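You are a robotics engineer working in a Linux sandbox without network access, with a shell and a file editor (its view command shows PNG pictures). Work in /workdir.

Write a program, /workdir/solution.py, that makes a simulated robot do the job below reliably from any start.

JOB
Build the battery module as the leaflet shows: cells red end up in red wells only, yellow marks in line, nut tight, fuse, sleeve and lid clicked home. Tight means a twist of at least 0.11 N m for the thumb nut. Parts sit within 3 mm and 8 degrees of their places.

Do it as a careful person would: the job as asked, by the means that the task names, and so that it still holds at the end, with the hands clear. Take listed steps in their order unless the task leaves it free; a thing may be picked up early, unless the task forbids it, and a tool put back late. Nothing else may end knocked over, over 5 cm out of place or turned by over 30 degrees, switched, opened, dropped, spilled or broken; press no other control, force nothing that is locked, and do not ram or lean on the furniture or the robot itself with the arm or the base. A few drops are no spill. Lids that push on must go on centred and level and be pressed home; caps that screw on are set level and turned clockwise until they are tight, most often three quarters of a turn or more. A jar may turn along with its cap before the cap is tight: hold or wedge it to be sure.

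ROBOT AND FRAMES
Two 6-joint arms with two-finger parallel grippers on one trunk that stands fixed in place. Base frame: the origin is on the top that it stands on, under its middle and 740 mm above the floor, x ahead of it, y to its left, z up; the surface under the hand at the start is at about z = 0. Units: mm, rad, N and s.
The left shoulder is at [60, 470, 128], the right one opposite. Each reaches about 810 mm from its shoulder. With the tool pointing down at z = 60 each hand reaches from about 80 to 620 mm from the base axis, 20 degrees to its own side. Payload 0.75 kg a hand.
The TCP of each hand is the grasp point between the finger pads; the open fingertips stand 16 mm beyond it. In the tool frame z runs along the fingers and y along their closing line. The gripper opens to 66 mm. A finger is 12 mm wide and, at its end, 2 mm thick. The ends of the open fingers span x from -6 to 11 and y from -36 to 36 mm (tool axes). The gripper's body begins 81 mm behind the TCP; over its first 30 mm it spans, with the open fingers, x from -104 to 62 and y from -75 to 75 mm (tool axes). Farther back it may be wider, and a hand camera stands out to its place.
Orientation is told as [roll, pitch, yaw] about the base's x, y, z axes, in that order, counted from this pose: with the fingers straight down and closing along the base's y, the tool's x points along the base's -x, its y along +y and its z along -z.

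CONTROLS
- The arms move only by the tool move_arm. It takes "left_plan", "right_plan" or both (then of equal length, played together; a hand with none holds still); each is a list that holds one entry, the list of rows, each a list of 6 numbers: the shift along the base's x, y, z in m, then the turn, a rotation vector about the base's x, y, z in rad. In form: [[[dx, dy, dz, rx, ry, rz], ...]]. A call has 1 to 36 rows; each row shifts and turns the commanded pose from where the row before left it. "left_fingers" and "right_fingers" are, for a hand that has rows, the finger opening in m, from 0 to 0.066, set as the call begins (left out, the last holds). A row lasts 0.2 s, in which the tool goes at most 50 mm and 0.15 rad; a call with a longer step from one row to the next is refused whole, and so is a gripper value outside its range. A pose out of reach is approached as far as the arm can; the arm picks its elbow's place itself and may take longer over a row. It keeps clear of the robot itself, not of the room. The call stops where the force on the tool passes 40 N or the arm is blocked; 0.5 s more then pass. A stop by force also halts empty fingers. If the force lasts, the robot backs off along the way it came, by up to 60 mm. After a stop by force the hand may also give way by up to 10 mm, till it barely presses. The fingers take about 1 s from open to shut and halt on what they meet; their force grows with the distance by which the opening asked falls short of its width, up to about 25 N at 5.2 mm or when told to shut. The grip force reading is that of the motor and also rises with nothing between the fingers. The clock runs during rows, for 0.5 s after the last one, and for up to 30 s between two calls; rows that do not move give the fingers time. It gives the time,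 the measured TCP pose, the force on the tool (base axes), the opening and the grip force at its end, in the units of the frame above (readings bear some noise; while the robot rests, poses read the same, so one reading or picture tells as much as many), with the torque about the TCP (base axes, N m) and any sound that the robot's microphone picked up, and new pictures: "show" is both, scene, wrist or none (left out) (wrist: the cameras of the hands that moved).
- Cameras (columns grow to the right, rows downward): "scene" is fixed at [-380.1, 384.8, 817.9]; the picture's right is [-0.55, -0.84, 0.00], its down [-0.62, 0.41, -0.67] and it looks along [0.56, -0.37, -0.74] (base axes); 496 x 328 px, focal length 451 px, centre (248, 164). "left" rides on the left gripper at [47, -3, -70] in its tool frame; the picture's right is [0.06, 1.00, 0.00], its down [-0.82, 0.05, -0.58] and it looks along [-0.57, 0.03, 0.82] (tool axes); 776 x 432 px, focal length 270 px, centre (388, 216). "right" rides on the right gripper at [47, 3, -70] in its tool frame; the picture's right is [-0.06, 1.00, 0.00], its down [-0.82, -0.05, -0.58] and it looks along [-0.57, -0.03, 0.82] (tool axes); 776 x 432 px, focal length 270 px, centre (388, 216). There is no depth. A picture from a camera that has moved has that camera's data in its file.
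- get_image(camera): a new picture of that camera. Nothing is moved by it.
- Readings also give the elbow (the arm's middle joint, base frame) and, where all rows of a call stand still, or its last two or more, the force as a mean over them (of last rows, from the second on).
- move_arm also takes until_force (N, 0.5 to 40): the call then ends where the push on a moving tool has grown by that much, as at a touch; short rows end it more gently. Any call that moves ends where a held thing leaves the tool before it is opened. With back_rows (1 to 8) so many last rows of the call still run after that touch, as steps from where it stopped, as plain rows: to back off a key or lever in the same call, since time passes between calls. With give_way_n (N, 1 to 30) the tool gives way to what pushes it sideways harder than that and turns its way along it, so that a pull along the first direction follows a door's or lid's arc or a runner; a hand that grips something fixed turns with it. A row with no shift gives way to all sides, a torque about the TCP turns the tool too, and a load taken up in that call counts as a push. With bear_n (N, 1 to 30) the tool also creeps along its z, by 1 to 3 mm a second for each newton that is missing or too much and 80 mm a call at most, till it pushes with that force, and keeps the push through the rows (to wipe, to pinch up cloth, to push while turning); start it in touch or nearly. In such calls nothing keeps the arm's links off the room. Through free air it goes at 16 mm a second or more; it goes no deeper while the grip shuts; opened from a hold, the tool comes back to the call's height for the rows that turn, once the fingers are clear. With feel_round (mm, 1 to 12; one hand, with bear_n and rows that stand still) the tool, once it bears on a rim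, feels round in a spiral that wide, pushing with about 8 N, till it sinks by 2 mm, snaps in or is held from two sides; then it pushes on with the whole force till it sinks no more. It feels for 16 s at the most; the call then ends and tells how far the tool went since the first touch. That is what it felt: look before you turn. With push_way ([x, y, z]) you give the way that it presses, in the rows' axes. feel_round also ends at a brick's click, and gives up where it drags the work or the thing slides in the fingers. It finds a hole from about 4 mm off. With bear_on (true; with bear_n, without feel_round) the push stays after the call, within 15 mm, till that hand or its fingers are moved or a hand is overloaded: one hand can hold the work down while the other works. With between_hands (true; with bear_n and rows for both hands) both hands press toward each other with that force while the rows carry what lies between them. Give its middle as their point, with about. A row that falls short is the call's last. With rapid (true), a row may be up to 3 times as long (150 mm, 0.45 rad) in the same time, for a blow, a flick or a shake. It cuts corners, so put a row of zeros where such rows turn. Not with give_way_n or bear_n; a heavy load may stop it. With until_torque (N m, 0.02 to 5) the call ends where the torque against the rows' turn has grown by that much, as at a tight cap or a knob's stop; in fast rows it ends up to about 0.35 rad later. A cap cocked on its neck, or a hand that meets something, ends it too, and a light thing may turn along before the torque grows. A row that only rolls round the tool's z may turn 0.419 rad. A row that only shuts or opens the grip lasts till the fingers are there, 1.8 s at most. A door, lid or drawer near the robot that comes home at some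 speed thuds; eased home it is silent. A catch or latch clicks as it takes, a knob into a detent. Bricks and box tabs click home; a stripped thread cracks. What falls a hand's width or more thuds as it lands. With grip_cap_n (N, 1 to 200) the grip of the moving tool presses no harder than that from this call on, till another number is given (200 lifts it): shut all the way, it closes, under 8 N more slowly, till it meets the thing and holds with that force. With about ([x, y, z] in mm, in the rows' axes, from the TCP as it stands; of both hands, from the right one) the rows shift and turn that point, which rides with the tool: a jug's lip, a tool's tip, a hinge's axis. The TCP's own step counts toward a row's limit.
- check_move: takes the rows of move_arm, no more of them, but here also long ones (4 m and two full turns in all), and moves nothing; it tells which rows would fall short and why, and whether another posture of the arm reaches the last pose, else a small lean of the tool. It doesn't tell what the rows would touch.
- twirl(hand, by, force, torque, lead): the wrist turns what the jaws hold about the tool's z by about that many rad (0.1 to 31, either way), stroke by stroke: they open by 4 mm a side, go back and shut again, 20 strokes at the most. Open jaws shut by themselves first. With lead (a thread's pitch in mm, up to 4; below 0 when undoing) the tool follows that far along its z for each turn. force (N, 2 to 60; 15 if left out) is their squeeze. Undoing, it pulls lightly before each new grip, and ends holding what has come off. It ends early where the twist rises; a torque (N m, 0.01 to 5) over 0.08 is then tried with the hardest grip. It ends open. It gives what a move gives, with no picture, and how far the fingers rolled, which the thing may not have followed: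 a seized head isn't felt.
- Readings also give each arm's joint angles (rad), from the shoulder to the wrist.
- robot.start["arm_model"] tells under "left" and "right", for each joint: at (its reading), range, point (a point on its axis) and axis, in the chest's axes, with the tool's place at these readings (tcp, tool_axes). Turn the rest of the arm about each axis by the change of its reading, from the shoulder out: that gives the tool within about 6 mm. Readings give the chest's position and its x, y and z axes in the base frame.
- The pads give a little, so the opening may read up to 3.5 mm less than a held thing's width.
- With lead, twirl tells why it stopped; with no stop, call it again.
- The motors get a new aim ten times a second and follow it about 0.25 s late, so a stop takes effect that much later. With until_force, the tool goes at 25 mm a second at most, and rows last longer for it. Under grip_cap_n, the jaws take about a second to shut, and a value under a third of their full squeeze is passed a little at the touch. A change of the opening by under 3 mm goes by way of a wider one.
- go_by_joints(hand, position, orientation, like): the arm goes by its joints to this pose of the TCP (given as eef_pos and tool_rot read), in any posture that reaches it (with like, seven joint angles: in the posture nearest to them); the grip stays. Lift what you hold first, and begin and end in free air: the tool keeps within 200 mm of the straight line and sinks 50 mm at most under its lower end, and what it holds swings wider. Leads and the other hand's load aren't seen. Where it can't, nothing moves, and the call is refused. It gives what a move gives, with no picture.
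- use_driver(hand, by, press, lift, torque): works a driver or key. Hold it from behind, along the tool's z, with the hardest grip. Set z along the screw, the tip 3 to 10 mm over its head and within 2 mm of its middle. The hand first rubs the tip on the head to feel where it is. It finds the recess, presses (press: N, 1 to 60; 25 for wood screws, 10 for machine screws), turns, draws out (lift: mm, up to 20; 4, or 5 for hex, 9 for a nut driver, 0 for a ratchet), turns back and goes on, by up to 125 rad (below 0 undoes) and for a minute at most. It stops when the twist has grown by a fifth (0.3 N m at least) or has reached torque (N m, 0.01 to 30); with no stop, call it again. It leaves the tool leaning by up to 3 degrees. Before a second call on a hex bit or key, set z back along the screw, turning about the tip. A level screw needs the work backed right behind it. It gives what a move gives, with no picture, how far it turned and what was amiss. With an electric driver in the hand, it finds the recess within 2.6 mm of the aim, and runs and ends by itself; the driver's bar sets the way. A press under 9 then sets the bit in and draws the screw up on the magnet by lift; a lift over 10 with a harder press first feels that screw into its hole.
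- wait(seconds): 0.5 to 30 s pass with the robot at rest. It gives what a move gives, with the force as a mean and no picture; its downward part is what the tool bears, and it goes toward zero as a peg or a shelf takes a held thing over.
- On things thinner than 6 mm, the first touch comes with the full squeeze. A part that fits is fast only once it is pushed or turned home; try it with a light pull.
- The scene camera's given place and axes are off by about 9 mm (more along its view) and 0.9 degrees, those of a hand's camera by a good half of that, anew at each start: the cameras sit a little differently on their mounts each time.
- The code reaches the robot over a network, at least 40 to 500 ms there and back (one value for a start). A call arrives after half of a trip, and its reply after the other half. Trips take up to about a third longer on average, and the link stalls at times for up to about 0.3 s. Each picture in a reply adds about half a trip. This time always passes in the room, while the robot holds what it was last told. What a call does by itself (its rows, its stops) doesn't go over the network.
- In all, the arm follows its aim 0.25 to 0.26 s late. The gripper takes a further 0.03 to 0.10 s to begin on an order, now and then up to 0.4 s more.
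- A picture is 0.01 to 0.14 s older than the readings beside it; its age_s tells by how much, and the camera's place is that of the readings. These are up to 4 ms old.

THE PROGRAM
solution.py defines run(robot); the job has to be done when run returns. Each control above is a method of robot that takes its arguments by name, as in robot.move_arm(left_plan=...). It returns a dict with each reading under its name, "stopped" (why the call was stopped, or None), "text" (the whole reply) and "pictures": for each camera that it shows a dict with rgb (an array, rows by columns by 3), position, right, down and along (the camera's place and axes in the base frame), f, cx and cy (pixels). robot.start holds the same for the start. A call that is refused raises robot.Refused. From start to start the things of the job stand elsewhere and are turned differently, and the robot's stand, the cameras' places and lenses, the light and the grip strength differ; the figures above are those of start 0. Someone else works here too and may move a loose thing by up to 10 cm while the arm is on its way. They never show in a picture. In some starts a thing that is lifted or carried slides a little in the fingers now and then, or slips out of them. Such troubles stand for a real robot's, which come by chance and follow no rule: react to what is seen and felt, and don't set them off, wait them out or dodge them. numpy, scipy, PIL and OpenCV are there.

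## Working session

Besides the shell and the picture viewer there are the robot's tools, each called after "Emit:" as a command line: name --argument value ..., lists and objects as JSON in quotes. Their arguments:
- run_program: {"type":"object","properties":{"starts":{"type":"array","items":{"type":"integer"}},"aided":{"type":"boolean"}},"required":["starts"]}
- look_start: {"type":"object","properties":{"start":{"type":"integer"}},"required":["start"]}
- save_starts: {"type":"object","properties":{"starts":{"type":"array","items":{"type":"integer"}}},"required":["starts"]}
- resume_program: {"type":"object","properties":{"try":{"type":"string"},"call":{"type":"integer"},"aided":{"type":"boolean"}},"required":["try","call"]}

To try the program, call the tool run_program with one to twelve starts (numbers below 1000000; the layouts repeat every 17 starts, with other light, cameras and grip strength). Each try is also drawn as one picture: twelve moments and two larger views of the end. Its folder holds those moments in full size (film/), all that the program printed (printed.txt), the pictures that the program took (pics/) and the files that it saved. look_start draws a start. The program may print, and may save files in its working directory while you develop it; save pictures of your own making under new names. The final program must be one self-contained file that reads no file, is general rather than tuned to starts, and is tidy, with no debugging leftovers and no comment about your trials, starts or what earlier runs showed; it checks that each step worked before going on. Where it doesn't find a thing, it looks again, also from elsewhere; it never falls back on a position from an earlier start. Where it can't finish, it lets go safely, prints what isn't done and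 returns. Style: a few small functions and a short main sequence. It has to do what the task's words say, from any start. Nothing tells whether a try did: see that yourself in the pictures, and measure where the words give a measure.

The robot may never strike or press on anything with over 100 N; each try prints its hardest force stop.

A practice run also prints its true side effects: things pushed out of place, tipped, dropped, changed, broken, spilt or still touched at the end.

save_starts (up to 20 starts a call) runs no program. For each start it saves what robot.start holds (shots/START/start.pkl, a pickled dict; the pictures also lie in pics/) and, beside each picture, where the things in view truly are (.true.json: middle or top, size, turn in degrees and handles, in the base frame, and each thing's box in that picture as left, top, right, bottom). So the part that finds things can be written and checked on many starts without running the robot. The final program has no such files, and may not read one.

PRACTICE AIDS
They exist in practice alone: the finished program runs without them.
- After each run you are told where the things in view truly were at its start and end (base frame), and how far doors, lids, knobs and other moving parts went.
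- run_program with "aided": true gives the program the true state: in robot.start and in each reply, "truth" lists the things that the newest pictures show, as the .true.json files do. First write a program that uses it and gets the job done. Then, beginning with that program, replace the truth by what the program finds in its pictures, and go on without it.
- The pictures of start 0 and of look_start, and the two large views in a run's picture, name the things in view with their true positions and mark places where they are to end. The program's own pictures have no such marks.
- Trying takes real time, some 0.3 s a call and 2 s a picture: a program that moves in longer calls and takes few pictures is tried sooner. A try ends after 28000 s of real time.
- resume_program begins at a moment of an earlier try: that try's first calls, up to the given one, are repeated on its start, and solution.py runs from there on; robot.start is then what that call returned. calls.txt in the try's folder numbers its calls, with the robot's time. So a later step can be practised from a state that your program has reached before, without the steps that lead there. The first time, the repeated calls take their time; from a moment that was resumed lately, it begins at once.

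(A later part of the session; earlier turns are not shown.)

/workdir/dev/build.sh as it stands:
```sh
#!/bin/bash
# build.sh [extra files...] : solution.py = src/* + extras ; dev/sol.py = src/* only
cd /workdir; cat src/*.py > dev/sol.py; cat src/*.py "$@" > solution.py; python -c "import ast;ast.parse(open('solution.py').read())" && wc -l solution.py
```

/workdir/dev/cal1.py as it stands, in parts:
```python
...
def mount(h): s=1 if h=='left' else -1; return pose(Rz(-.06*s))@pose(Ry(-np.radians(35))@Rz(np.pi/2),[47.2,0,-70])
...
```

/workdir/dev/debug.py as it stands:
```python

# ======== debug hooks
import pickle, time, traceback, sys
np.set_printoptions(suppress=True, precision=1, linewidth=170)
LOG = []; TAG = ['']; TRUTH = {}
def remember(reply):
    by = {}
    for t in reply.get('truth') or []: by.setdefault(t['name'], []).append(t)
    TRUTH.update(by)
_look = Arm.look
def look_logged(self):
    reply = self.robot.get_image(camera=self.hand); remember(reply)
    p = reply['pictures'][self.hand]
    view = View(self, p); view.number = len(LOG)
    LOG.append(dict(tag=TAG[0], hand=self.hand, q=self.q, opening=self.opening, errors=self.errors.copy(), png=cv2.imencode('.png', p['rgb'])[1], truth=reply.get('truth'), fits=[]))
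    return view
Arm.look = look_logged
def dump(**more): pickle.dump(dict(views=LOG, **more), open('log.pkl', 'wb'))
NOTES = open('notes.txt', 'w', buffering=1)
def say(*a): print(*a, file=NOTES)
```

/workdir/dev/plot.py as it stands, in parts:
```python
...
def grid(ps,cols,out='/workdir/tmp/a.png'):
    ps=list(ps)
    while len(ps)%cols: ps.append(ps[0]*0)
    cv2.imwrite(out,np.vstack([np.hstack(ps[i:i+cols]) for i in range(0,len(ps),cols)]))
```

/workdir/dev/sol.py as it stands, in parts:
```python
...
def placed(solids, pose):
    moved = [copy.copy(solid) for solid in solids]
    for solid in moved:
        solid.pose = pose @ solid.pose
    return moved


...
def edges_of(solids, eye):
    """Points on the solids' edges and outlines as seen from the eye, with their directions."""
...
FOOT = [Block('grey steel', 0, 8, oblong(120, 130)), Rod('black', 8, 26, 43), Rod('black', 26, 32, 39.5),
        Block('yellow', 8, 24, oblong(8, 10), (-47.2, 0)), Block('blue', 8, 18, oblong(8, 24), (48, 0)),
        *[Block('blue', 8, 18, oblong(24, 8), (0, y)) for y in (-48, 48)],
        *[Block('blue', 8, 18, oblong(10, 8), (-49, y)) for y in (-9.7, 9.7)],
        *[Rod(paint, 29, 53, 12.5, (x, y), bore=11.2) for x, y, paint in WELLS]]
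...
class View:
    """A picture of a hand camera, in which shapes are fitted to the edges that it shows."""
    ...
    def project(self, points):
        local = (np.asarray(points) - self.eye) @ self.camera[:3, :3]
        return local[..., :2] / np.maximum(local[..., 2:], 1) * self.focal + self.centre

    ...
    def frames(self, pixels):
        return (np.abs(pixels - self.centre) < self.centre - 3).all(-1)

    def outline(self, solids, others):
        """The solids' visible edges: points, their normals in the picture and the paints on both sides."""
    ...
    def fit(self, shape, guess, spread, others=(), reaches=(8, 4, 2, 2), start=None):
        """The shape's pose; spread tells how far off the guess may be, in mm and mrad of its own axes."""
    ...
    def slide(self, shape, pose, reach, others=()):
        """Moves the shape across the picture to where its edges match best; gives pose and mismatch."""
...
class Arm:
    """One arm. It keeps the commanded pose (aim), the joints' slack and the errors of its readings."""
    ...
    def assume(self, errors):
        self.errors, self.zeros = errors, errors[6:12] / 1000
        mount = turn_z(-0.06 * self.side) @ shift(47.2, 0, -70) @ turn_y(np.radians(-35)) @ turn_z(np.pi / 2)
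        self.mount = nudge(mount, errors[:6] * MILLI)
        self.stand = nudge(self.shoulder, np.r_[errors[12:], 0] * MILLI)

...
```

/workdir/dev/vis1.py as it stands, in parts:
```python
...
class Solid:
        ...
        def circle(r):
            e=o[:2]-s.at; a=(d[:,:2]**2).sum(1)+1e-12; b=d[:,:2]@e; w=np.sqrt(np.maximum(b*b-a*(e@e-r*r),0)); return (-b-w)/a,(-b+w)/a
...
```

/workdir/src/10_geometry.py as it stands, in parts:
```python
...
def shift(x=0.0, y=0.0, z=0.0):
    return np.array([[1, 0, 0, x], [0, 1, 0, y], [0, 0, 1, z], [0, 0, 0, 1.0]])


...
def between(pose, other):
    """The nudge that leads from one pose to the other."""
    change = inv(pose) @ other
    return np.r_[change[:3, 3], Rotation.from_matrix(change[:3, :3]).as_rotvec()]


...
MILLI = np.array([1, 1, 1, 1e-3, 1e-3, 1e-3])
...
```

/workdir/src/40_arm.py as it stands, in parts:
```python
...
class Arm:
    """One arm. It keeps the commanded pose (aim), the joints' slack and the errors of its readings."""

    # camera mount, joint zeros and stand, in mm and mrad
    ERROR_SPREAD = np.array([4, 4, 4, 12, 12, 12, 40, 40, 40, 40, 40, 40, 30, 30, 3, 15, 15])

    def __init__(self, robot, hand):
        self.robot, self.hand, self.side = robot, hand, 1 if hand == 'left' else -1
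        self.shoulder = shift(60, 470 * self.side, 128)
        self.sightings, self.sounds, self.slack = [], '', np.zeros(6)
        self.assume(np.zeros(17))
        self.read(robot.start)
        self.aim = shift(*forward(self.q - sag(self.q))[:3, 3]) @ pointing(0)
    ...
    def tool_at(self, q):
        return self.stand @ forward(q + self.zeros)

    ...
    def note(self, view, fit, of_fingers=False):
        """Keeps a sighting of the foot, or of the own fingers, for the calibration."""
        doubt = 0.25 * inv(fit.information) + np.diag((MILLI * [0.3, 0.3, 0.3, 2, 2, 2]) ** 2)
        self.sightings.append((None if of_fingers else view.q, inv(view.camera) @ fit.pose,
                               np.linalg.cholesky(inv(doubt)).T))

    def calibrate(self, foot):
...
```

Emit:
run_program --starts '[12,7,0]' --aided true

```text
start 12: the program ran to its end; ended at 460 s after 209 calls; force stops 0; side effects: none; picture: runs/009_start12/film.png
truly, at the start (base frame, mm): battery cell middle [90.0, 172.0, 35.0], turned 30.0 degrees; battery cell middle [261.0, 236.0, 43.0], turned -86.0 degrees; battery cell middle [309.0, 289.0, 43.0], turned -86.0 degrees; battery cell middle [264.0, 186.0, 43.0], turned -86.0 degrees; battery cell middle [316.0, 189.0, 43.0], turned -86.0 degrees; battery cell middle [182.0, 37.0, 35.0], turned -109.0 degrees; battery cell middle [312.0, 239.0, 43.0], turned -86.0 degrees; link plate middle [143.0, -220.0, 25.0], turned 71.0 degrees; contact pillar middle [475.0, -173.0, 8.0], turned 43.0 degrees; contact pillar middle [301.0, -146.0, 8.0], turned 146.0 degrees; control board middle [453.0, -367.0, 18.0], turned 66.0 degrees; thumb nut middle [372.0, -494.0, 10.0], turned -107.0 degrees; module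 sleeve middle [384.0, -196.0, 68.0], turned 8.0 degrees; module lid middle [402.0, -361.0, 8.0], turned -98.0 degrees; module foot middle [281.0, -50.0, 31.0], turned -90.0 degrees; cell board middle [288.0, 212.0, 11.0], turned -86.0 degrees
truly, at the end (base frame, mm): battery cell middle [90.0, 172.0, 35.0], turned 30.0 degrees; battery cell middle [261.0, 236.0, 43.0], turned -86.0 degrees; battery cell middle [309.0, 289.0, 43.0], turned -86.0 degrees; battery cell middle [264.0, 186.0, 43.0], turned -86.0 degrees; battery cell middle [316.0, 189.0, 43.0], turned -86.0 degrees; battery cell middle [182.0, 37.0, 35.0], turned -109.0 degrees; battery cell middle [312.0, 239.0, 43.0], turned -86.0 degrees; link plate middle [143.0, -220.0, 25.0], turned 71.0 degrees; contact pillar middle [301.0, -146.0, 8.0], turned 146.0 degrees; control board middle [453.0, -367.0, 18.0], turned 66.0 degrees; thumb nut middle [372.0, -494.0, 10.0], turned -107.0 degrees; module sleeve middle [384.0, -196.0, 68.0], turned 8.0 degrees; module lid middle [402.0, -361.0, 8.0], turned -98.0 degrees; cell board middle [288.0, 212.0, 11.0], turned -86.0 degrees; parts board middle [260.0, -345.0, 8.0], turned -90.0 degrees; leaflet middle [603.0, 99.0, 133.0], turned -94.0 degrees
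solution.py:95: RuntimeWarning: invalid value encountered in arccos
  bend = np.arccos(min(1.0, (wrist @ wrist - UPPER_ARM ** 2 - FOREARM ** 2) / (2 * UPPER_ARM * FOREARM)))

start 7: the program ran to its end; ended at 447 s after 192 calls; force stops 0; side effects: none; picture: runs/009_start7/film.png
truly, at the start (base frame, mm): battery cell middle [194.0, 124.0, 35.0], turned 136.0 degrees; battery cell middle [336.0, 191.0, 43.0], turned -106.0 degrees; battery cell middle [400.0, 224.0, 43.0], turned -106.0 degrees; battery cell middle [322.0, 143.0, 43.0], turned -106.0 degrees; battery cell middle [372.0, 128.0, 43.0], turned -106.0 degrees; battery cell middle [228.0, 14.0, 35.0], turned -131.0 degrees; battery cell middle [386.0, 176.0, 43.0], turned -106.0 degrees; link plate middle [47.0, -123.0, 25.0], turned 21.0 degrees; contact pillar middle [141.0, -50.0, 8.0], turned 127.0 degrees; contact pillar middle [392.0, -238.0, 8.0], turned -38.0 degrees; control board middle [308.0, -549.0, 8.0], turned 168.0 degrees; thumb nut middle [176.0, -114.0, 10.0], turned -39.0 degrees; pink fuse middle [218.0, -465.0, 20.0], turned -174.0 degrees; module sleeve middle [305.0, -240.0, 68.0], turned 77.0 degrees; module lid middle [455.0, -425.0, 8.0], turned -150.0 degrees; module foot middle [281.0, -100.0, 31.0], turned -90.0 degrees
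truly, at the end (base frame, mm): battery cell middle [194.0, 124.0, 35.0], turned 136.0 degrees; battery cell middle [336.0, 191.0, 43.0], turned -106.0 degrees; battery cell middle [400.0, 224.0, 43.0], turned -106.0 degrees; battery cell middle [322.0, 143.0, 43.0], turned -106.0 degrees; battery cell middle [372.0, 128.0, 43.0], turned -106.0 degrees; battery cell middle [228.0, 14.0, 35.0], turned -131.0 degrees; battery cell middle [386.0, 176.0, 43.0], turned -106.0 degrees; link plate middle [47.0, -123.0, 25.0], turned 21.0 degrees; contact pillar middle [141.0, -50.0, 8.0], turned 127.0 degrees; contact pillar middle [405.0, -243.0, 8.0], turned -28.0 degrees; control board middle [308.0, -549.0, 8.0], turned 168.0 degrees; thumb nut middle [176.0, -114.0, 10.0], turned -39.0 degrees; pink fuse middle [218.0, -465.0, 20.0], turned -174.0 degrees; module sleeve middle [358.0, -233.0, 68.0], turned 47.0 degrees; module lid middle [455.0, -425.0, 8.0], turned -150.0 degrees; cell board middle [354.0, 159.0, 11.0], turned -106.0 degrees

start 0: the program ran to its end; ended at 424 s after 207 calls; force stops 0; side effects: none; picture: runs/009_start0/film.png
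truly, at the start (base frame, mm): battery cell middle [82.0, 242.0, 35.0], turned -32.0 degrees; battery cell middle [245.0, 208.0, 43.0], turned -58.0 degrees; battery cell middle [263.0, 278.0, 43.0], turned -58.0 degrees; battery cell middle [272.0, 166.0, 43.0], turned -58.0 degrees; battery cell middle [316.0, 193.0, 43.0], turned -58.0 degrees; battery cell middle [105.0, 27.0, 35.0], turned -120.0 degrees; battery cell middle [289.0, 236.0, 43.0], turned -58.0 degrees; link plate middle [76.0, -181.0, 25.0], turned 12.0 degrees; contact pillar middle [181.0, -215.0, 8.0], turned 57.0 degrees; contact pillar middle [343.0, 54.0, 8.0], turned 147.0 degrees; control board middle [304.0, -422.0, 8.0], turned -164.0 degrees; pink fuse middle [443.0, -184.0, 12.0], turned -112.0 degrees; module sleeve middle [329.0, -214.0, 68.0], turned -82.0 degrees; module lid middle [388.0, -405.0, 8.0], turned 49.0 degrees; module foot middle [231.0, -50.0, 31.0], turned -90.0 degrees; cell board middle [281.0, 201.0, 11.0], turned -58.0 degrees
truly, at the end (base frame, mm): battery cell middle [82.0, 242.0, 35.0], turned -32.0 degrees; battery cell middle [245.0, 208.0, 43.0], turned -58.0 degrees; battery cell middle [263.0, 278.0, 43.0], turned -58.0 degrees; battery cell middle [272.0, 166.0, 43.0], turned -58.0 degrees; battery cell middle [316.0, 193.0, 43.0], turned -58.0 degrees; battery cell middle [105.0, 27.0, 35.0], turned -120.0 degrees; battery cell middle [289.0, 236.0, 43.0], turned -58.0 degrees; link plate middle [76.0, -181.0, 25.0], turned 12.0 degrees; contact pillar middle [181.0, -215.0, 8.0], turned 57.0 degrees; contact pillar middle [343.0, 54.0, 8.0], turned 147.0 degrees; control board middle [304.0, -422.0, 8.0], turned -164.0 degrees; pink fuse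 middle [443.0, -184.0, 12.0], turned -112.0 degrees; module sleeve middle [329.0, -214.0, 68.0], turned -82.0 degrees; module lid middle [388.0, -405.0, 8.0], turned 49.0 degrees; cell board middle [281.0, 201.0, 11.0], turned -58.0 degrees; parts board middle [210.0, -345.0, 8.0], turned -90.0 degrees
```

```bash
cd /workdir; grep -v '^left\|^right' runs/009_start*/notes.txt | cut -c1-220; sed -i 's/np.arccos(min(1.0, (wrist @ wrist - UPPER_ARM \*\* 2 - FOREARM \*\* 2) \/ (2 \* UPPER_ARM \* FOREARM)))/np.arccos(np.clip((wrist @ wrist - UPPER_ARM ** 2 - FOREARM ** 2) \/ (2 * UPPER_ARM * FOREARM), -1, 1))/' src/10_geometry.py; dev/build.sh dev/debug.py exp/base.py exp/e2.py
cat > dev/off.py <<'E'
"""offline helpers: load logged views with the current src"""
import sys, os, pickle, time
os.system('cd /workdir; cat src/*.py > dev/sol.py'); sys.path.insert(0, '/workdir/dev')
from sol import *; import sol
from plot import grid, panel
np.set_printoptions(suppress=True, precision=1, linewidth=170)
def fake_arm(hand, errors):
    a = Arm.__new__(Arm); a.hand = hand; a.side = 1 if hand == 'left' else -1; a.shoulder = shift(60, 470 * a.side, 128); a.sightings = []
    n = len(Arm.ERROR_SPREAD); a.assume(np.r_[errors, np.zeros(n)][:n]); return a
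def load(run):
    L = pickle.load(open(f'/workdir/runs/{run}/log.pkl', 'rb')); L['arms'] = {h: fake_arm(h, e) for h, e in L['errors'].items()}
    for i, v in enumerate(L['views']): v['i'] = i; v['run'] = run; v['arm'] = L['arms'][v['hand']]
    return L
def view_of(v, then=False):
    a = fake_arm(v['hand'], v['errors']) if then else v['arm']; a.q, a.opening = v['q'], v['opening']
    return View(a, dict(rgb=cv2.imdecode(v['png'], 1), f=270.4, cx=388, cy=216))
def crop(view, c, h, size=380, marks=(), text='', gamma=.7):
    k = size / 2 / h; M = np.array([[-k, 0, (h + c[0]) * k], [0, -k, (h + c[1]) * k]])
    o = np.ascontiguousarray(cv2.warpAffine(np.clip(255 * (view.image / 255) ** gamma, 0, 255).astype(np.uint8), M, (size, size), flags=cv2.INTER_CUBIC)[..., ::-1])
    for u, col in zip(marks, [(0, 255, 0), (255, 0, 255), (255, 255, 0), (0, 255, 255)] * 9):
        for p in u @ M[:, :2].T + M[:, 2]: cv2.circle(o, (int(p[0] * 8), int(p[1] * 8)), 6, col, -1, cv2.LINE_AA, 3)
    cv2.putText(o, str(text), (3, 12), 0, .42, (0, 255, 255)); return o
def overlay(view, items, size=380, text='', pad=12):
    S = [placed(m, X) for m, X in items]
    U = [view.project(view.outline(s, view.fingers + sum([o for o in S if o is not s], []))[0]) for s in S]
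    A = np.clip(view.project(edges_of(S[0], view.eye)[0]), 0, [776, 432])
    return crop(view, (A.min(0) + A.max(0)) / 2, (A.max(0) - A.min(0)).max() / 2 + pad, size, U, text)
E
cat > dev/s1.py <<'E'
from off import *
name=sys.argv[1]; out=[]; size=int(sys.argv[2]); cols=int(sys.argv[3])
for run in sys.argv[4:]:
    L=load('009_start'+run); t=min(L['truth'][name],key=lambda t:t['centre'][1])
    for v in L['views']:
        if v['tag']==name:
            V=view_of(v); c=np.array(t['centre']); out.append(crop(V,V.project(c),270*(max(t['size'])*.62+6)/norm(c-V.eye),size,text=f"{run}:{v['i']}"))
grid(out,cols)
E
cd dev; python s1.py 'link plate' 380 4 12 0
```

```text
runs/009_start0/notes.txt:skip ['cal'] [-1.5  1.   0.2  0.3  2.  -1.6]
runs/009_start0/notes.txt:skip ['cal'] [-1.   1.   0.2 -0.2  2.   1.6]
runs/009_start0/notes.txt:[ -1.4   4.5  -5.9  -5.  -11.4  -8.4  18.7  20.9   7.3 -51.   -3.3 -13.2  -4.    4.6  -2.6 -23.  -14.9]
runs/009_start0/notes.txt:[  5.   -1.3  -3.  -14.4  -1.5  -2.8  37.7   4.7 -18.8 -66.6 -62.7   4.1 -12.8  -2.1  -1.1  -6.    5.4]
runs/009_start12/notes.txt:skip ['cal'] [-1.3  1.   0.2  0.2  2.  -1.5]
runs/009_start12/notes.txt:skip ['cal'] [-1.1  0.8  0.3 -0.1  2.   0.1]
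runs/009_start12/notes.txt:skip ['cal'] [-0.9  1.   0.2 -0.4  2.   1.7]
runs/009_start12/notes.txt:[ -0.2   2.   -9.5   7.   -9.8 -15.2 -19.8  23.7   2.7  72.1 -20.3 -89.8 -10.1  -1.2  -2.  -13.8 -18. ]
runs/009_start12/notes.txt:[ -2.    4.6  -3.8  -5.5   0.5   1.    5.5  11.8   6.3   8.4 -17.8  -3.   -2.2  -2.8  -0.2   8.4  -5.3]
runs/009_start7/notes.txt:skip ['cal'] [-1.4  1.   0.2  0.3  2.  -1.6]
runs/009_start7/notes.txt:skip ['cal'] [-1.2  0.9  0.2 -0.   2.  -0. ]
runs/009_start7/notes.txt:skip ['cal'] [-1.   1.   0.2 -0.3  2.   1.6]
runs/009_start7/notes.txt:[  1.3  -1.4 -16.1  -5.4  -0.8   2.2   0.9  19.9  -4.6  -2.7   7.   34.6  -2.9   1.3  -5.3 -16.8 -11.6]
runs/009_start7/notes.txt:[ -0.3  -0.8 -16.5  -8.6 -10.6  -0.4  -6.8  -2.1  -9.9  20.8  -4.9  79.9  -6.8  -2.1  -3.3   3.2   6.8]
runs/009_start7/notes.txt:['pink fuse'] right hand out of reach, approached as far as the arm can
632 solution.py
```

View /workdir/tmp/a.png

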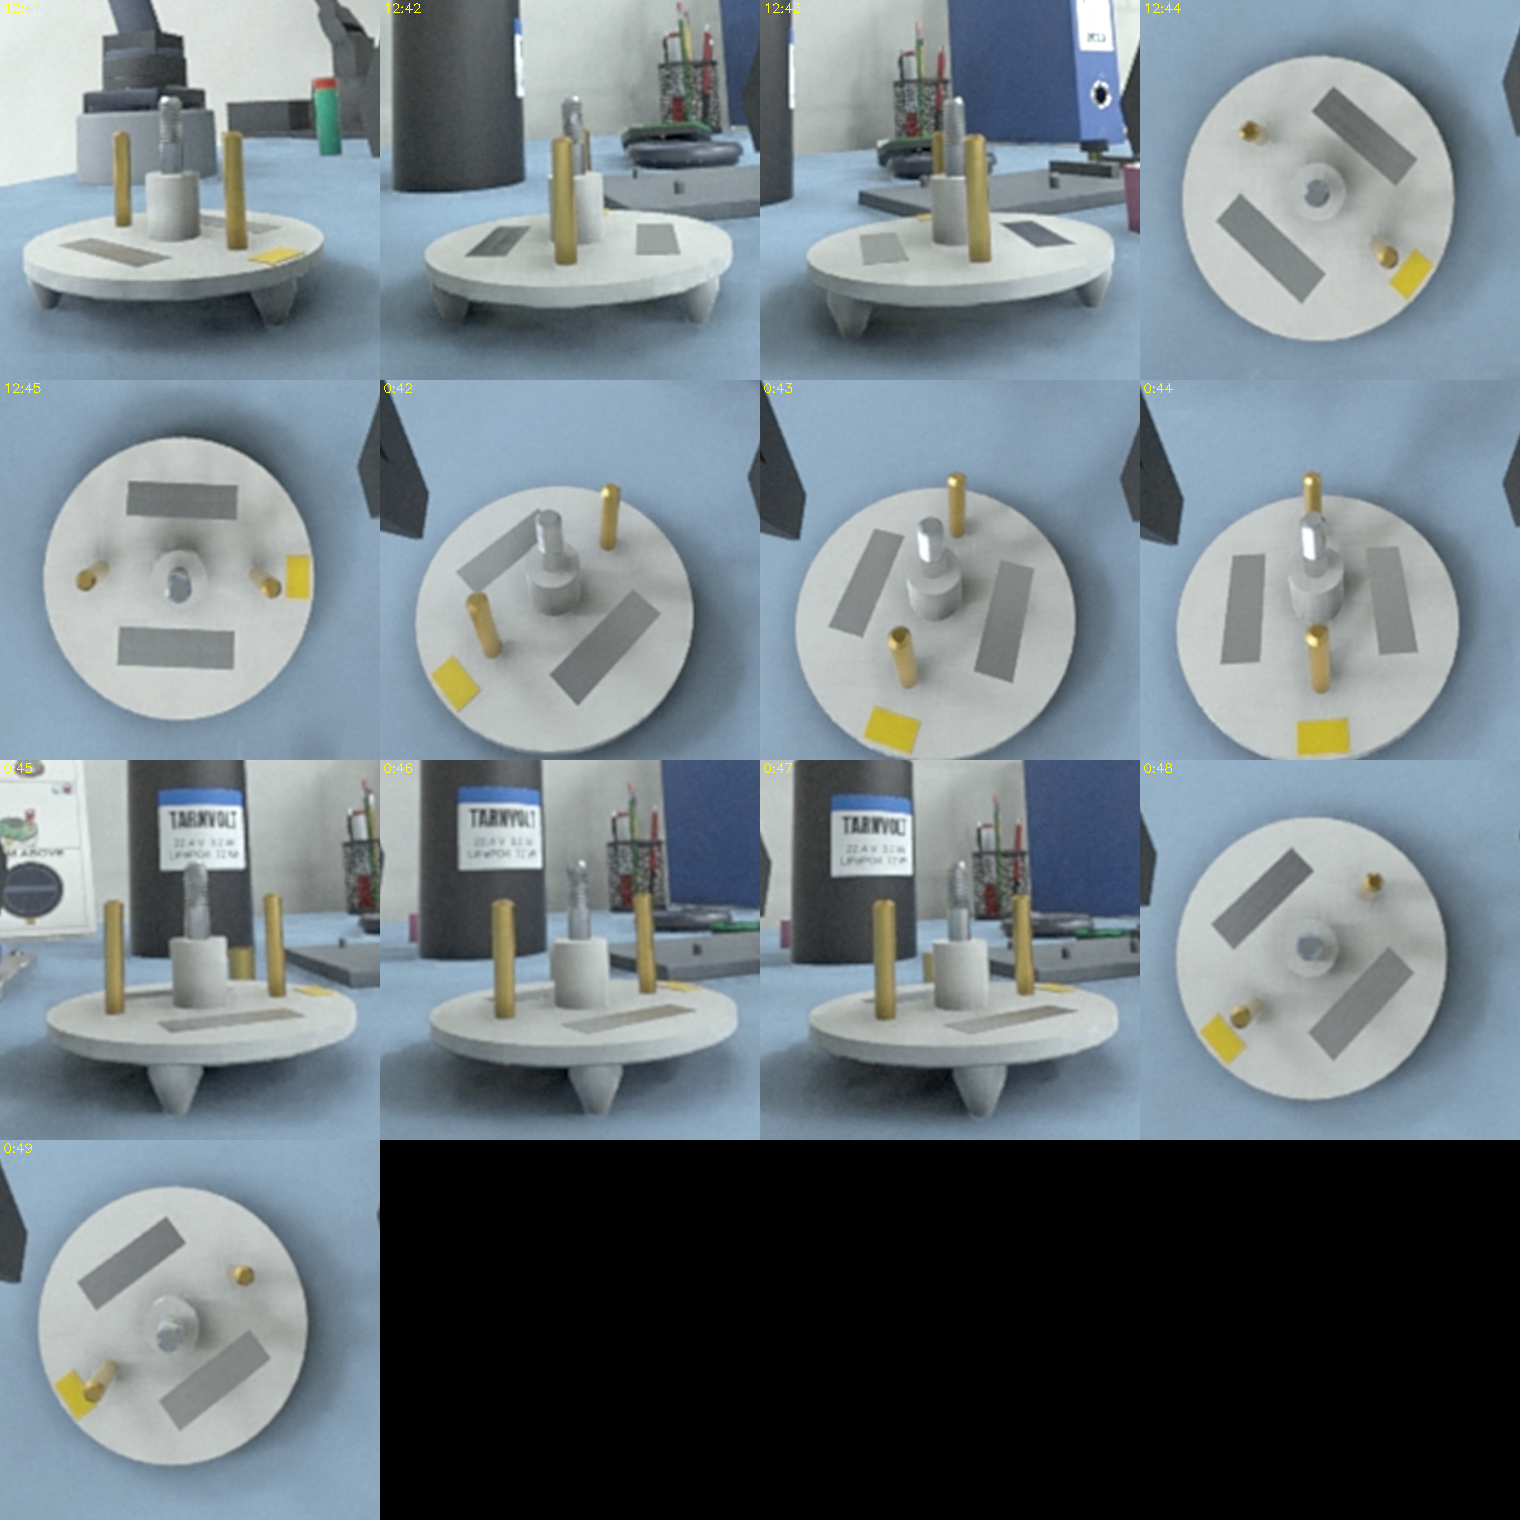

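```bash
cd /workdir/dev; cat > s1.py <<'E'
from off import *
out=[]; size=int(sys.argv[1]); cols=int(sys.argv[2])
for spec in sys.argv[3:]:
    name,run,ks=spec.split(':')
    L=load('009_start'+run); t=min(L['truth'][name],key=lambda t:t['centre'][1]); vs=[v for v in L['views'] if v['tag']==name]
    for k in ks:
        if int(k)<len(vs):
            v=vs[int(k)]; V=view_of(v); c=np.array(t['centre']); out.append(crop(V,V.project(c),270*(max(t['size'])*.56+6)/norm(c-V.eye),size,text=f"{run}:{v['i']}",gamma=.55))
grid(out,cols)
E
python s1.py 380 4 'control board:12:0346' 'control board:0:0367' 'module lid:0:0346'; cp ../tmp/a.png ../tmp/b.png; python s1.py 250 6 'contact pillar:0:013467' 'thumb nut:12:013467' 'pink fuse:12:013467' 'module sleeve:0:013467'
```

```text
(no output)
```

View /workdir/tmp/b.png

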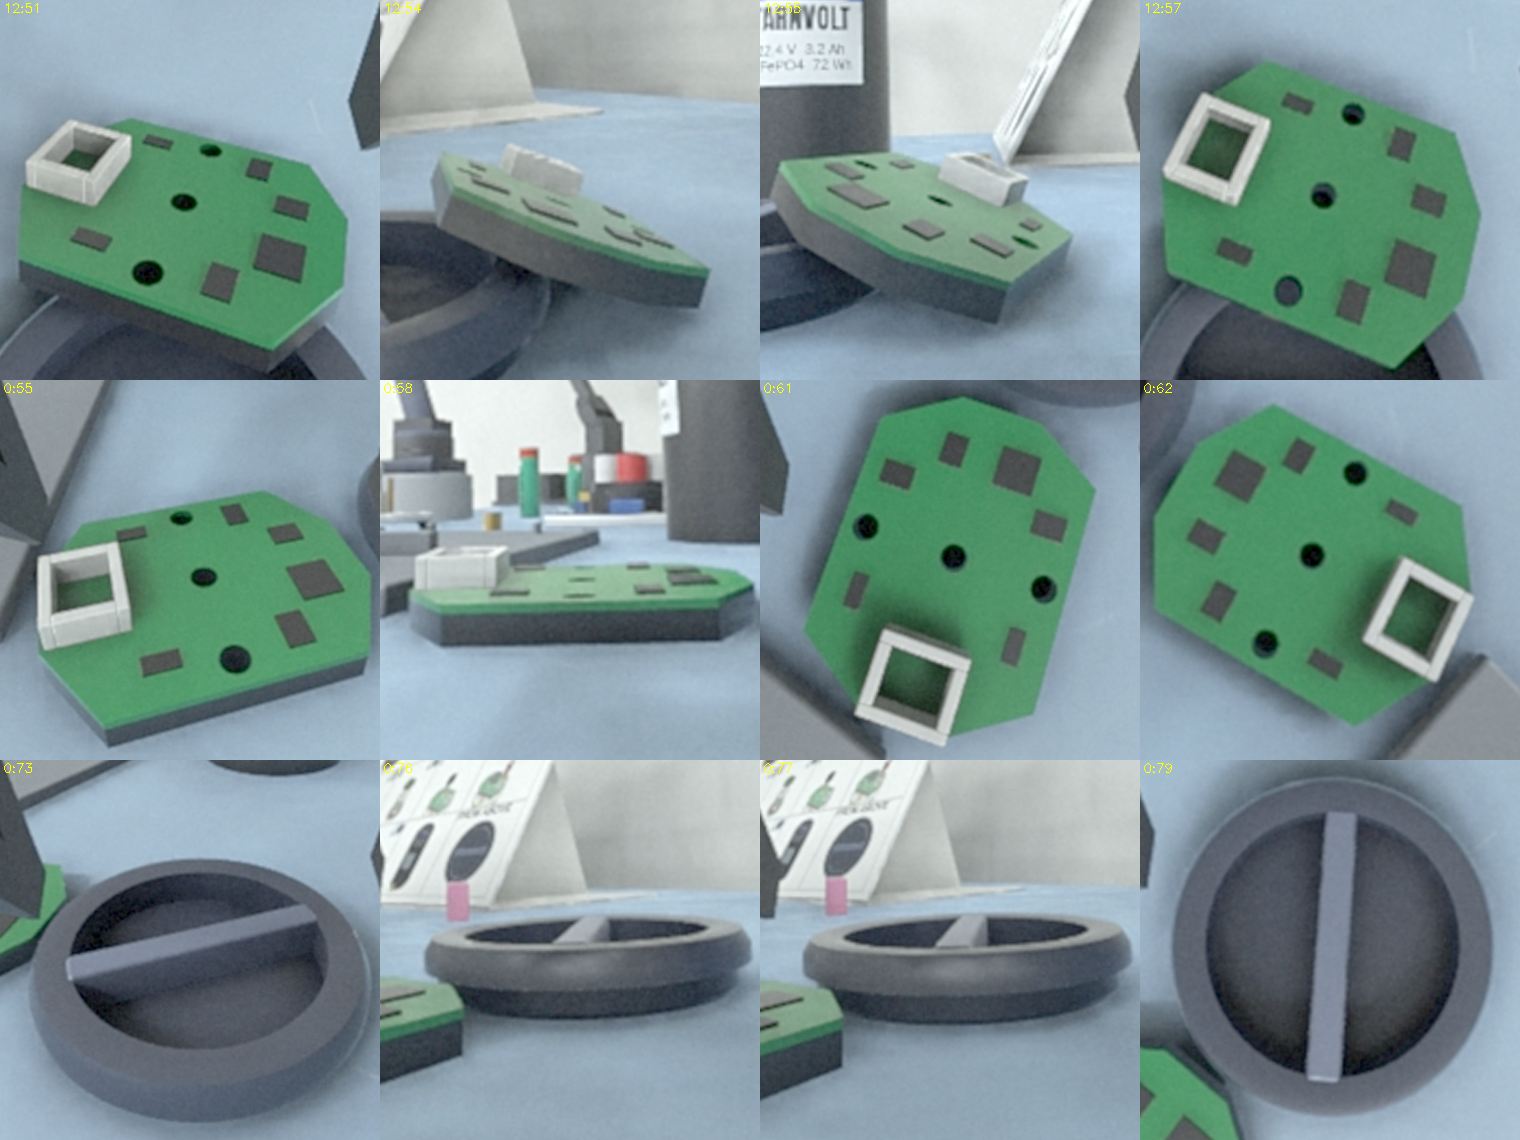

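View /workdir/tmp/a.png

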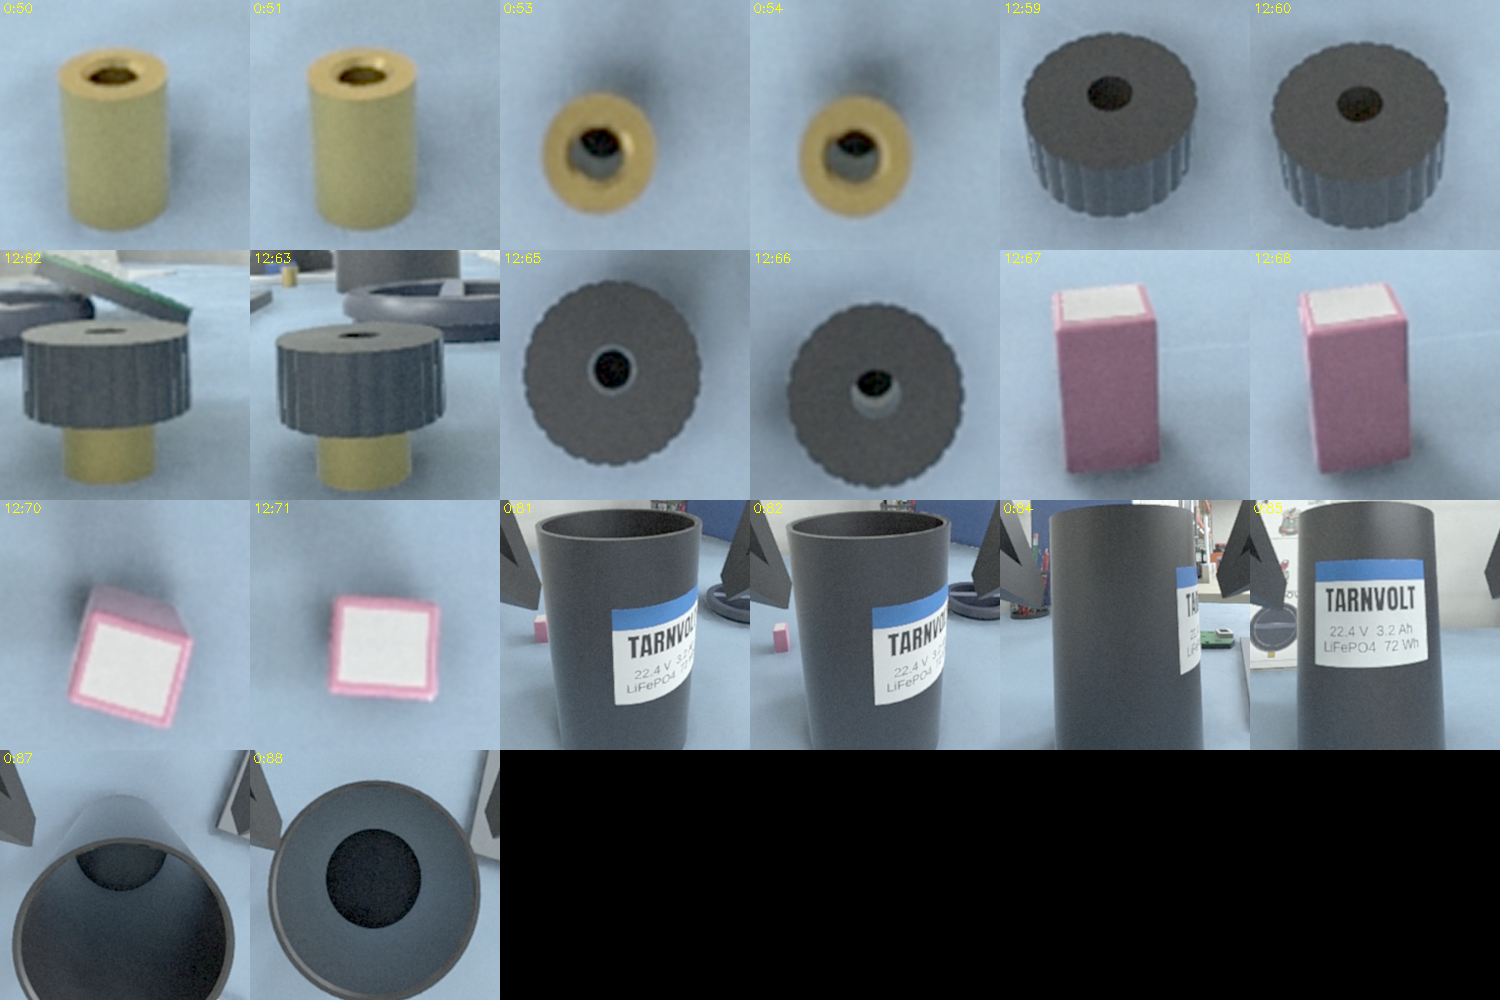

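```bash
cd /workdir; sed -i 's/ERROR_SPREAD = np.array(\[4, 4, 4,/ERROR_SPREAD = np.array([5, 5, 10,/' src/40_arm.py; cd dev; cat > s2.py <<'E'
from off import *
D={}
for run in ('12','7','0'):
    L=load('009_start'+run); c=L['truth']['module foot'][0]['centre']; foot=shift(c[0],c[1]); arm=L['arms']['right']; O=[]
    for v in L['views']:
        if v['hand']=='right' and v['tag'] in('cal','wide','survey','module foot'):
            V=view_of(v)
            if not V.frames(V.project(c)): continue
            f=V.fit(FOOT,V.slide(FOOT,foot,12)[0],np.array([20,20,20,100,100,100]))
            if f.share>.55 and f.count>120: arm.note(V,f); O.append((v['tag'],f.share,f.count,between(foot,f.pose)/MILLI,norm(V.eye-c)))
    e0=arm.errors.copy(); t=time.time(); arm.calibrate(foot); print(run,time.time()-t,'\n',e0,'\n',arm.errors)
    R=np.array([between(foot,arm.tool_at(q)@arm.mount@s)/MILLI for q,s,w in arm.sightings]); print('rms before',np.sqrt((np.array([o[3] for o in O])**2).mean(0)),'after',np.sqrt((R**2).mean(0)),len(O))
    if run=='0':
        for o,r,s in zip(O,R,arm.sightings): print(o[0][:4],round(o[1],2),o[2],int(o[4]),s[0],r)
    D[run]=(foot,arm.sightings,arm.errors)
pickle.dump(D,open('../tmp/cal.pkl','wb'))
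E
python s2.py
```

```text
12 0.27697086334228516 
 [ -2.    4.6  -3.8  -5.5   0.5   1.    5.5  11.8   6.3   8.4 -17.8  -3.   -2.2  -2.8  -0.2   8.4  -5.3] 
 [ -2.6   4.8  -3.2  -2.    1.8   1.2  -1.7  15.9   1.8   8.6 -14.5  -8.   -5.2  -1.7  -1.2  12.7  -7.5]
rms before [1.  0.9 0.5 4.2 2.8 3.2] after [0.7 0.7 0.6 4.7 3.3 2.8] 35
7 0.2687528133392334 
 [ -0.3  -0.8 -16.5  -8.6 -10.6  -0.4  -6.8  -2.1  -9.9  20.8  -4.9  79.9  -6.8  -2.1  -3.3   3.2   6.8] 
 [ -0.4  -1.5 -15.6  -6.4 -11.8  -1.1  -7.8   7.9  -9.1  21.5  -6.4  78.4  -7.1  -1.6  -2.3  13.3   2. ]
rms before [0.7 0.8 0.4 4.5 3.7 2.2] after [0.5 0.6 0.5 4.2 4.  2.2] 34
0 0.26715993881225586 
 [  5.   -1.3  -3.  -14.4  -1.5  -2.8  37.7   4.7 -18.8 -66.6 -62.7   4.1 -12.8  -2.1  -1.1  -6.    5.4] 
 [  3.2  -0.9  -2.2  -8.7   2.4  -0.2  25.2  14.6 -18.7 -67.2 -63.8  -7.2 -18.4  -0.1  -1.5   5.7   0.6]
rms before [1.3 2.4 3.  6.2 6.2 6.3] after [1.  2.2 3.1 7.  5.4 6.4] 35
cal 0.82 259 295 [ 1.2 -0.4  2.1 -0.   1.   0. ] [ 1.1 -0.4 -0.4 -3.9 -0.6 -0.8]
cal 0.76 285 294 [ 1.2 -0.2  1.9  0.   1.2  0. ] [ 0.1 -0.2  0.2 -2.8  3.7  1.7]
cal 0.73 265 268 [ 1.1 -0.5  2.5  0.2  0.5 -0.2] [  2.5  -0.4  -2.4 -10.8  -7.8  -5.9]
cal 0.78 250 260 [ 0.7  0.   1.8  0.6  1.2 -1.5] [ 0.2  0.8 -0.   4.6  2.3 -1.5]
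cal 0.78 312 257 [ 0.8  0.4  1.2  0.3  1.7 -1.8] [ 0.1 -0.2 -0.3 -0.4 -2.8 -2.9]
cal 0.87 345 253 [ 1.1  0.2  1.4  0.1  1.6 -0. ] [-0.7 -0.5  0.1  0.4  4.2  0.6]
cal 0.81 354 255 [ 1.4  0.4  1.2 -0.2  1.7  1.7] [-0.6  0.2  0.1  8.3  1.2  0.7]
cal 0.82 318 256 [ 1.6 -0.   1.9 -0.5  1.2  1.4] [ 0.1  1.1  0.7  2.2 -1.   1. ]
cal 0.75 297 397 [ 0.9 -1.2  2.7  0.3  1.  -0.3] [  3.  -12.7 -17.9 -31.1  26.1 -35.5]
surv 0.83 169 314 [ 0.9 -0.3  1.9  0.1  1.1 -0.1] [ 0.   0.7 -0.4 -3.6 -2.5 -2. ]
wide 0.72 268 294 [ 0.9  0.6  0.7  0.2  2.  -2.1] [-1.2 -0.  -0.4 -3.3 -1.5  0.5]
wide 0.75 277 340 [ 0.8  0.5  0.7  0.3  2.1 -1.8] [-1.4  0.5 -0.5 -3.9 -1.9  2.1]
wide 0.82 288 349 [ 1.   0.5  0.7  0.   2.1 -1.7] [ -1.2  -0.5  -0.5 -10.   -2.3  -0.3]
wide 0.76 278 379 [ 0.5 -0.3  1.8  0.5  1.5 -1.3] [ 0.4  0.6  2.7  4.6 -6.2  0.3]
wide 0.82 320 306 [ 1.1  0.4  1.  -0.   1.9 -1.2] [-0.2 -0.6  0.4 -6.6 -3.7 -0.9]
wide 0.8 291 306 [ 0.9  0.2  1.3  0.2  1.7 -1.1] [ 0.  -0.2  0.6 -2.7 -3.6 -0.8]
wide 0.85 318 256 [ 1.1  0.3  1.2  0.   1.7 -0.9] [-0.2 -0.4  0.3 -2.1 -2.4  0.2]
wide 0.78 296 329 [ 1.1  0.1  1.3  0.1  1.8 -0.3] [-0.5  0.6 -0.1 -3.3  0.5  3.5]
wide 0.8 335 250 [ 1.1  0.1  1.6  0.1  1.4 -0.2] [ 0.1 -0.3  0.5 -0.5 -1.4 -0.5]
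wide 0.86 315 218 [ 1.2 -0.   1.9 -0.   1.1  0.3] [-0.3 -0.   0.5 -2.1  2.9  0.5]
wide 0.7 245 410 [ 1.3 -0.4  1.7 -0.1  1.6  0.4] [ 1.3  0.3  0.  -5.   5.7  7.3]
wide 0.74 256 354 [ 1.2 -0.   1.4  0.   1.7  0.4] [ 0.8  1.  -0.6 -2.6 -0.2  2.2]
wide 0.79 284 192 [ 1.2 -0.1  2.2 -0.2  0.6  0.5] [ 0.4  0.2  0.2 -2.7  0.8 -3.1]
wide 0.9 309 178 [ 1.3  0.   2.  -0.2  0.9  0.7] [-0.6  0.1  0.2 -0.4  1.9  0.2]
wide 0.88 350 170 [1.  0.5 1.2 0.2 1.6 0.7] [-1.   0.4 -0.3  3.9 -4.8 -0.7]
wide 0.83 328 302 [1.2 0.3 1.2 0.1 1.8 0.9] [ 0.2  0.1 -0.5 -0.1 -0.2 -0.9]
wide 0.89 329 345 [1.2 0.4 0.9 0.1 2.  1.1] [ 0.6  0.3 -1.4  6.6  5.   0.5]
wide 0.73 272 205 [ 1.5 -0.1  2.3 -0.8  0.7  1.4] [-0.   1.1  0.1  0.6 -0.1 -2.8]
wide 0.81 317 339 [1.2 0.4 0.8 0.1 2.  1.6] [ 0.7 -0.2 -0.4  7.5  4.2  5.3]
wide 0.83 344 216 [ 1.3  0.4  1.2 -0.2  1.6  1.9] [-0.5  0.4 -0.3  6.6 -0.  -1.3]
wide 0.82 308 298 [1.2 0.5 0.8 0.  1.9 2.1] [-0.2 -0.6 -1.   4.9  3.4  0.2]
modu 0.84 287 137 [ 1.3  0.4  1.5 -0.2  1.3 -1.5] [1.2 0.2 0.7 4.2 0.5 0.3]
modu 0.81 233 137 [ 0.9  0.2  1.9  0.6  0.9 -1.3] [ 0.6 -0.9 -0.4  4.2  1.8  2.1]
modu 0.87 263 138 [ 1.   0.1  2.   0.3  0.7 -0.6] [ 0.1 -0.9  0.1  4.4 -0.3 -0.8]
modu 0.79 291 134 [ 1.1  0.3  1.6 -0.   1.1  0.5] [-1.4 -0.2  0.   1.4  2.1 -0.7]
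```

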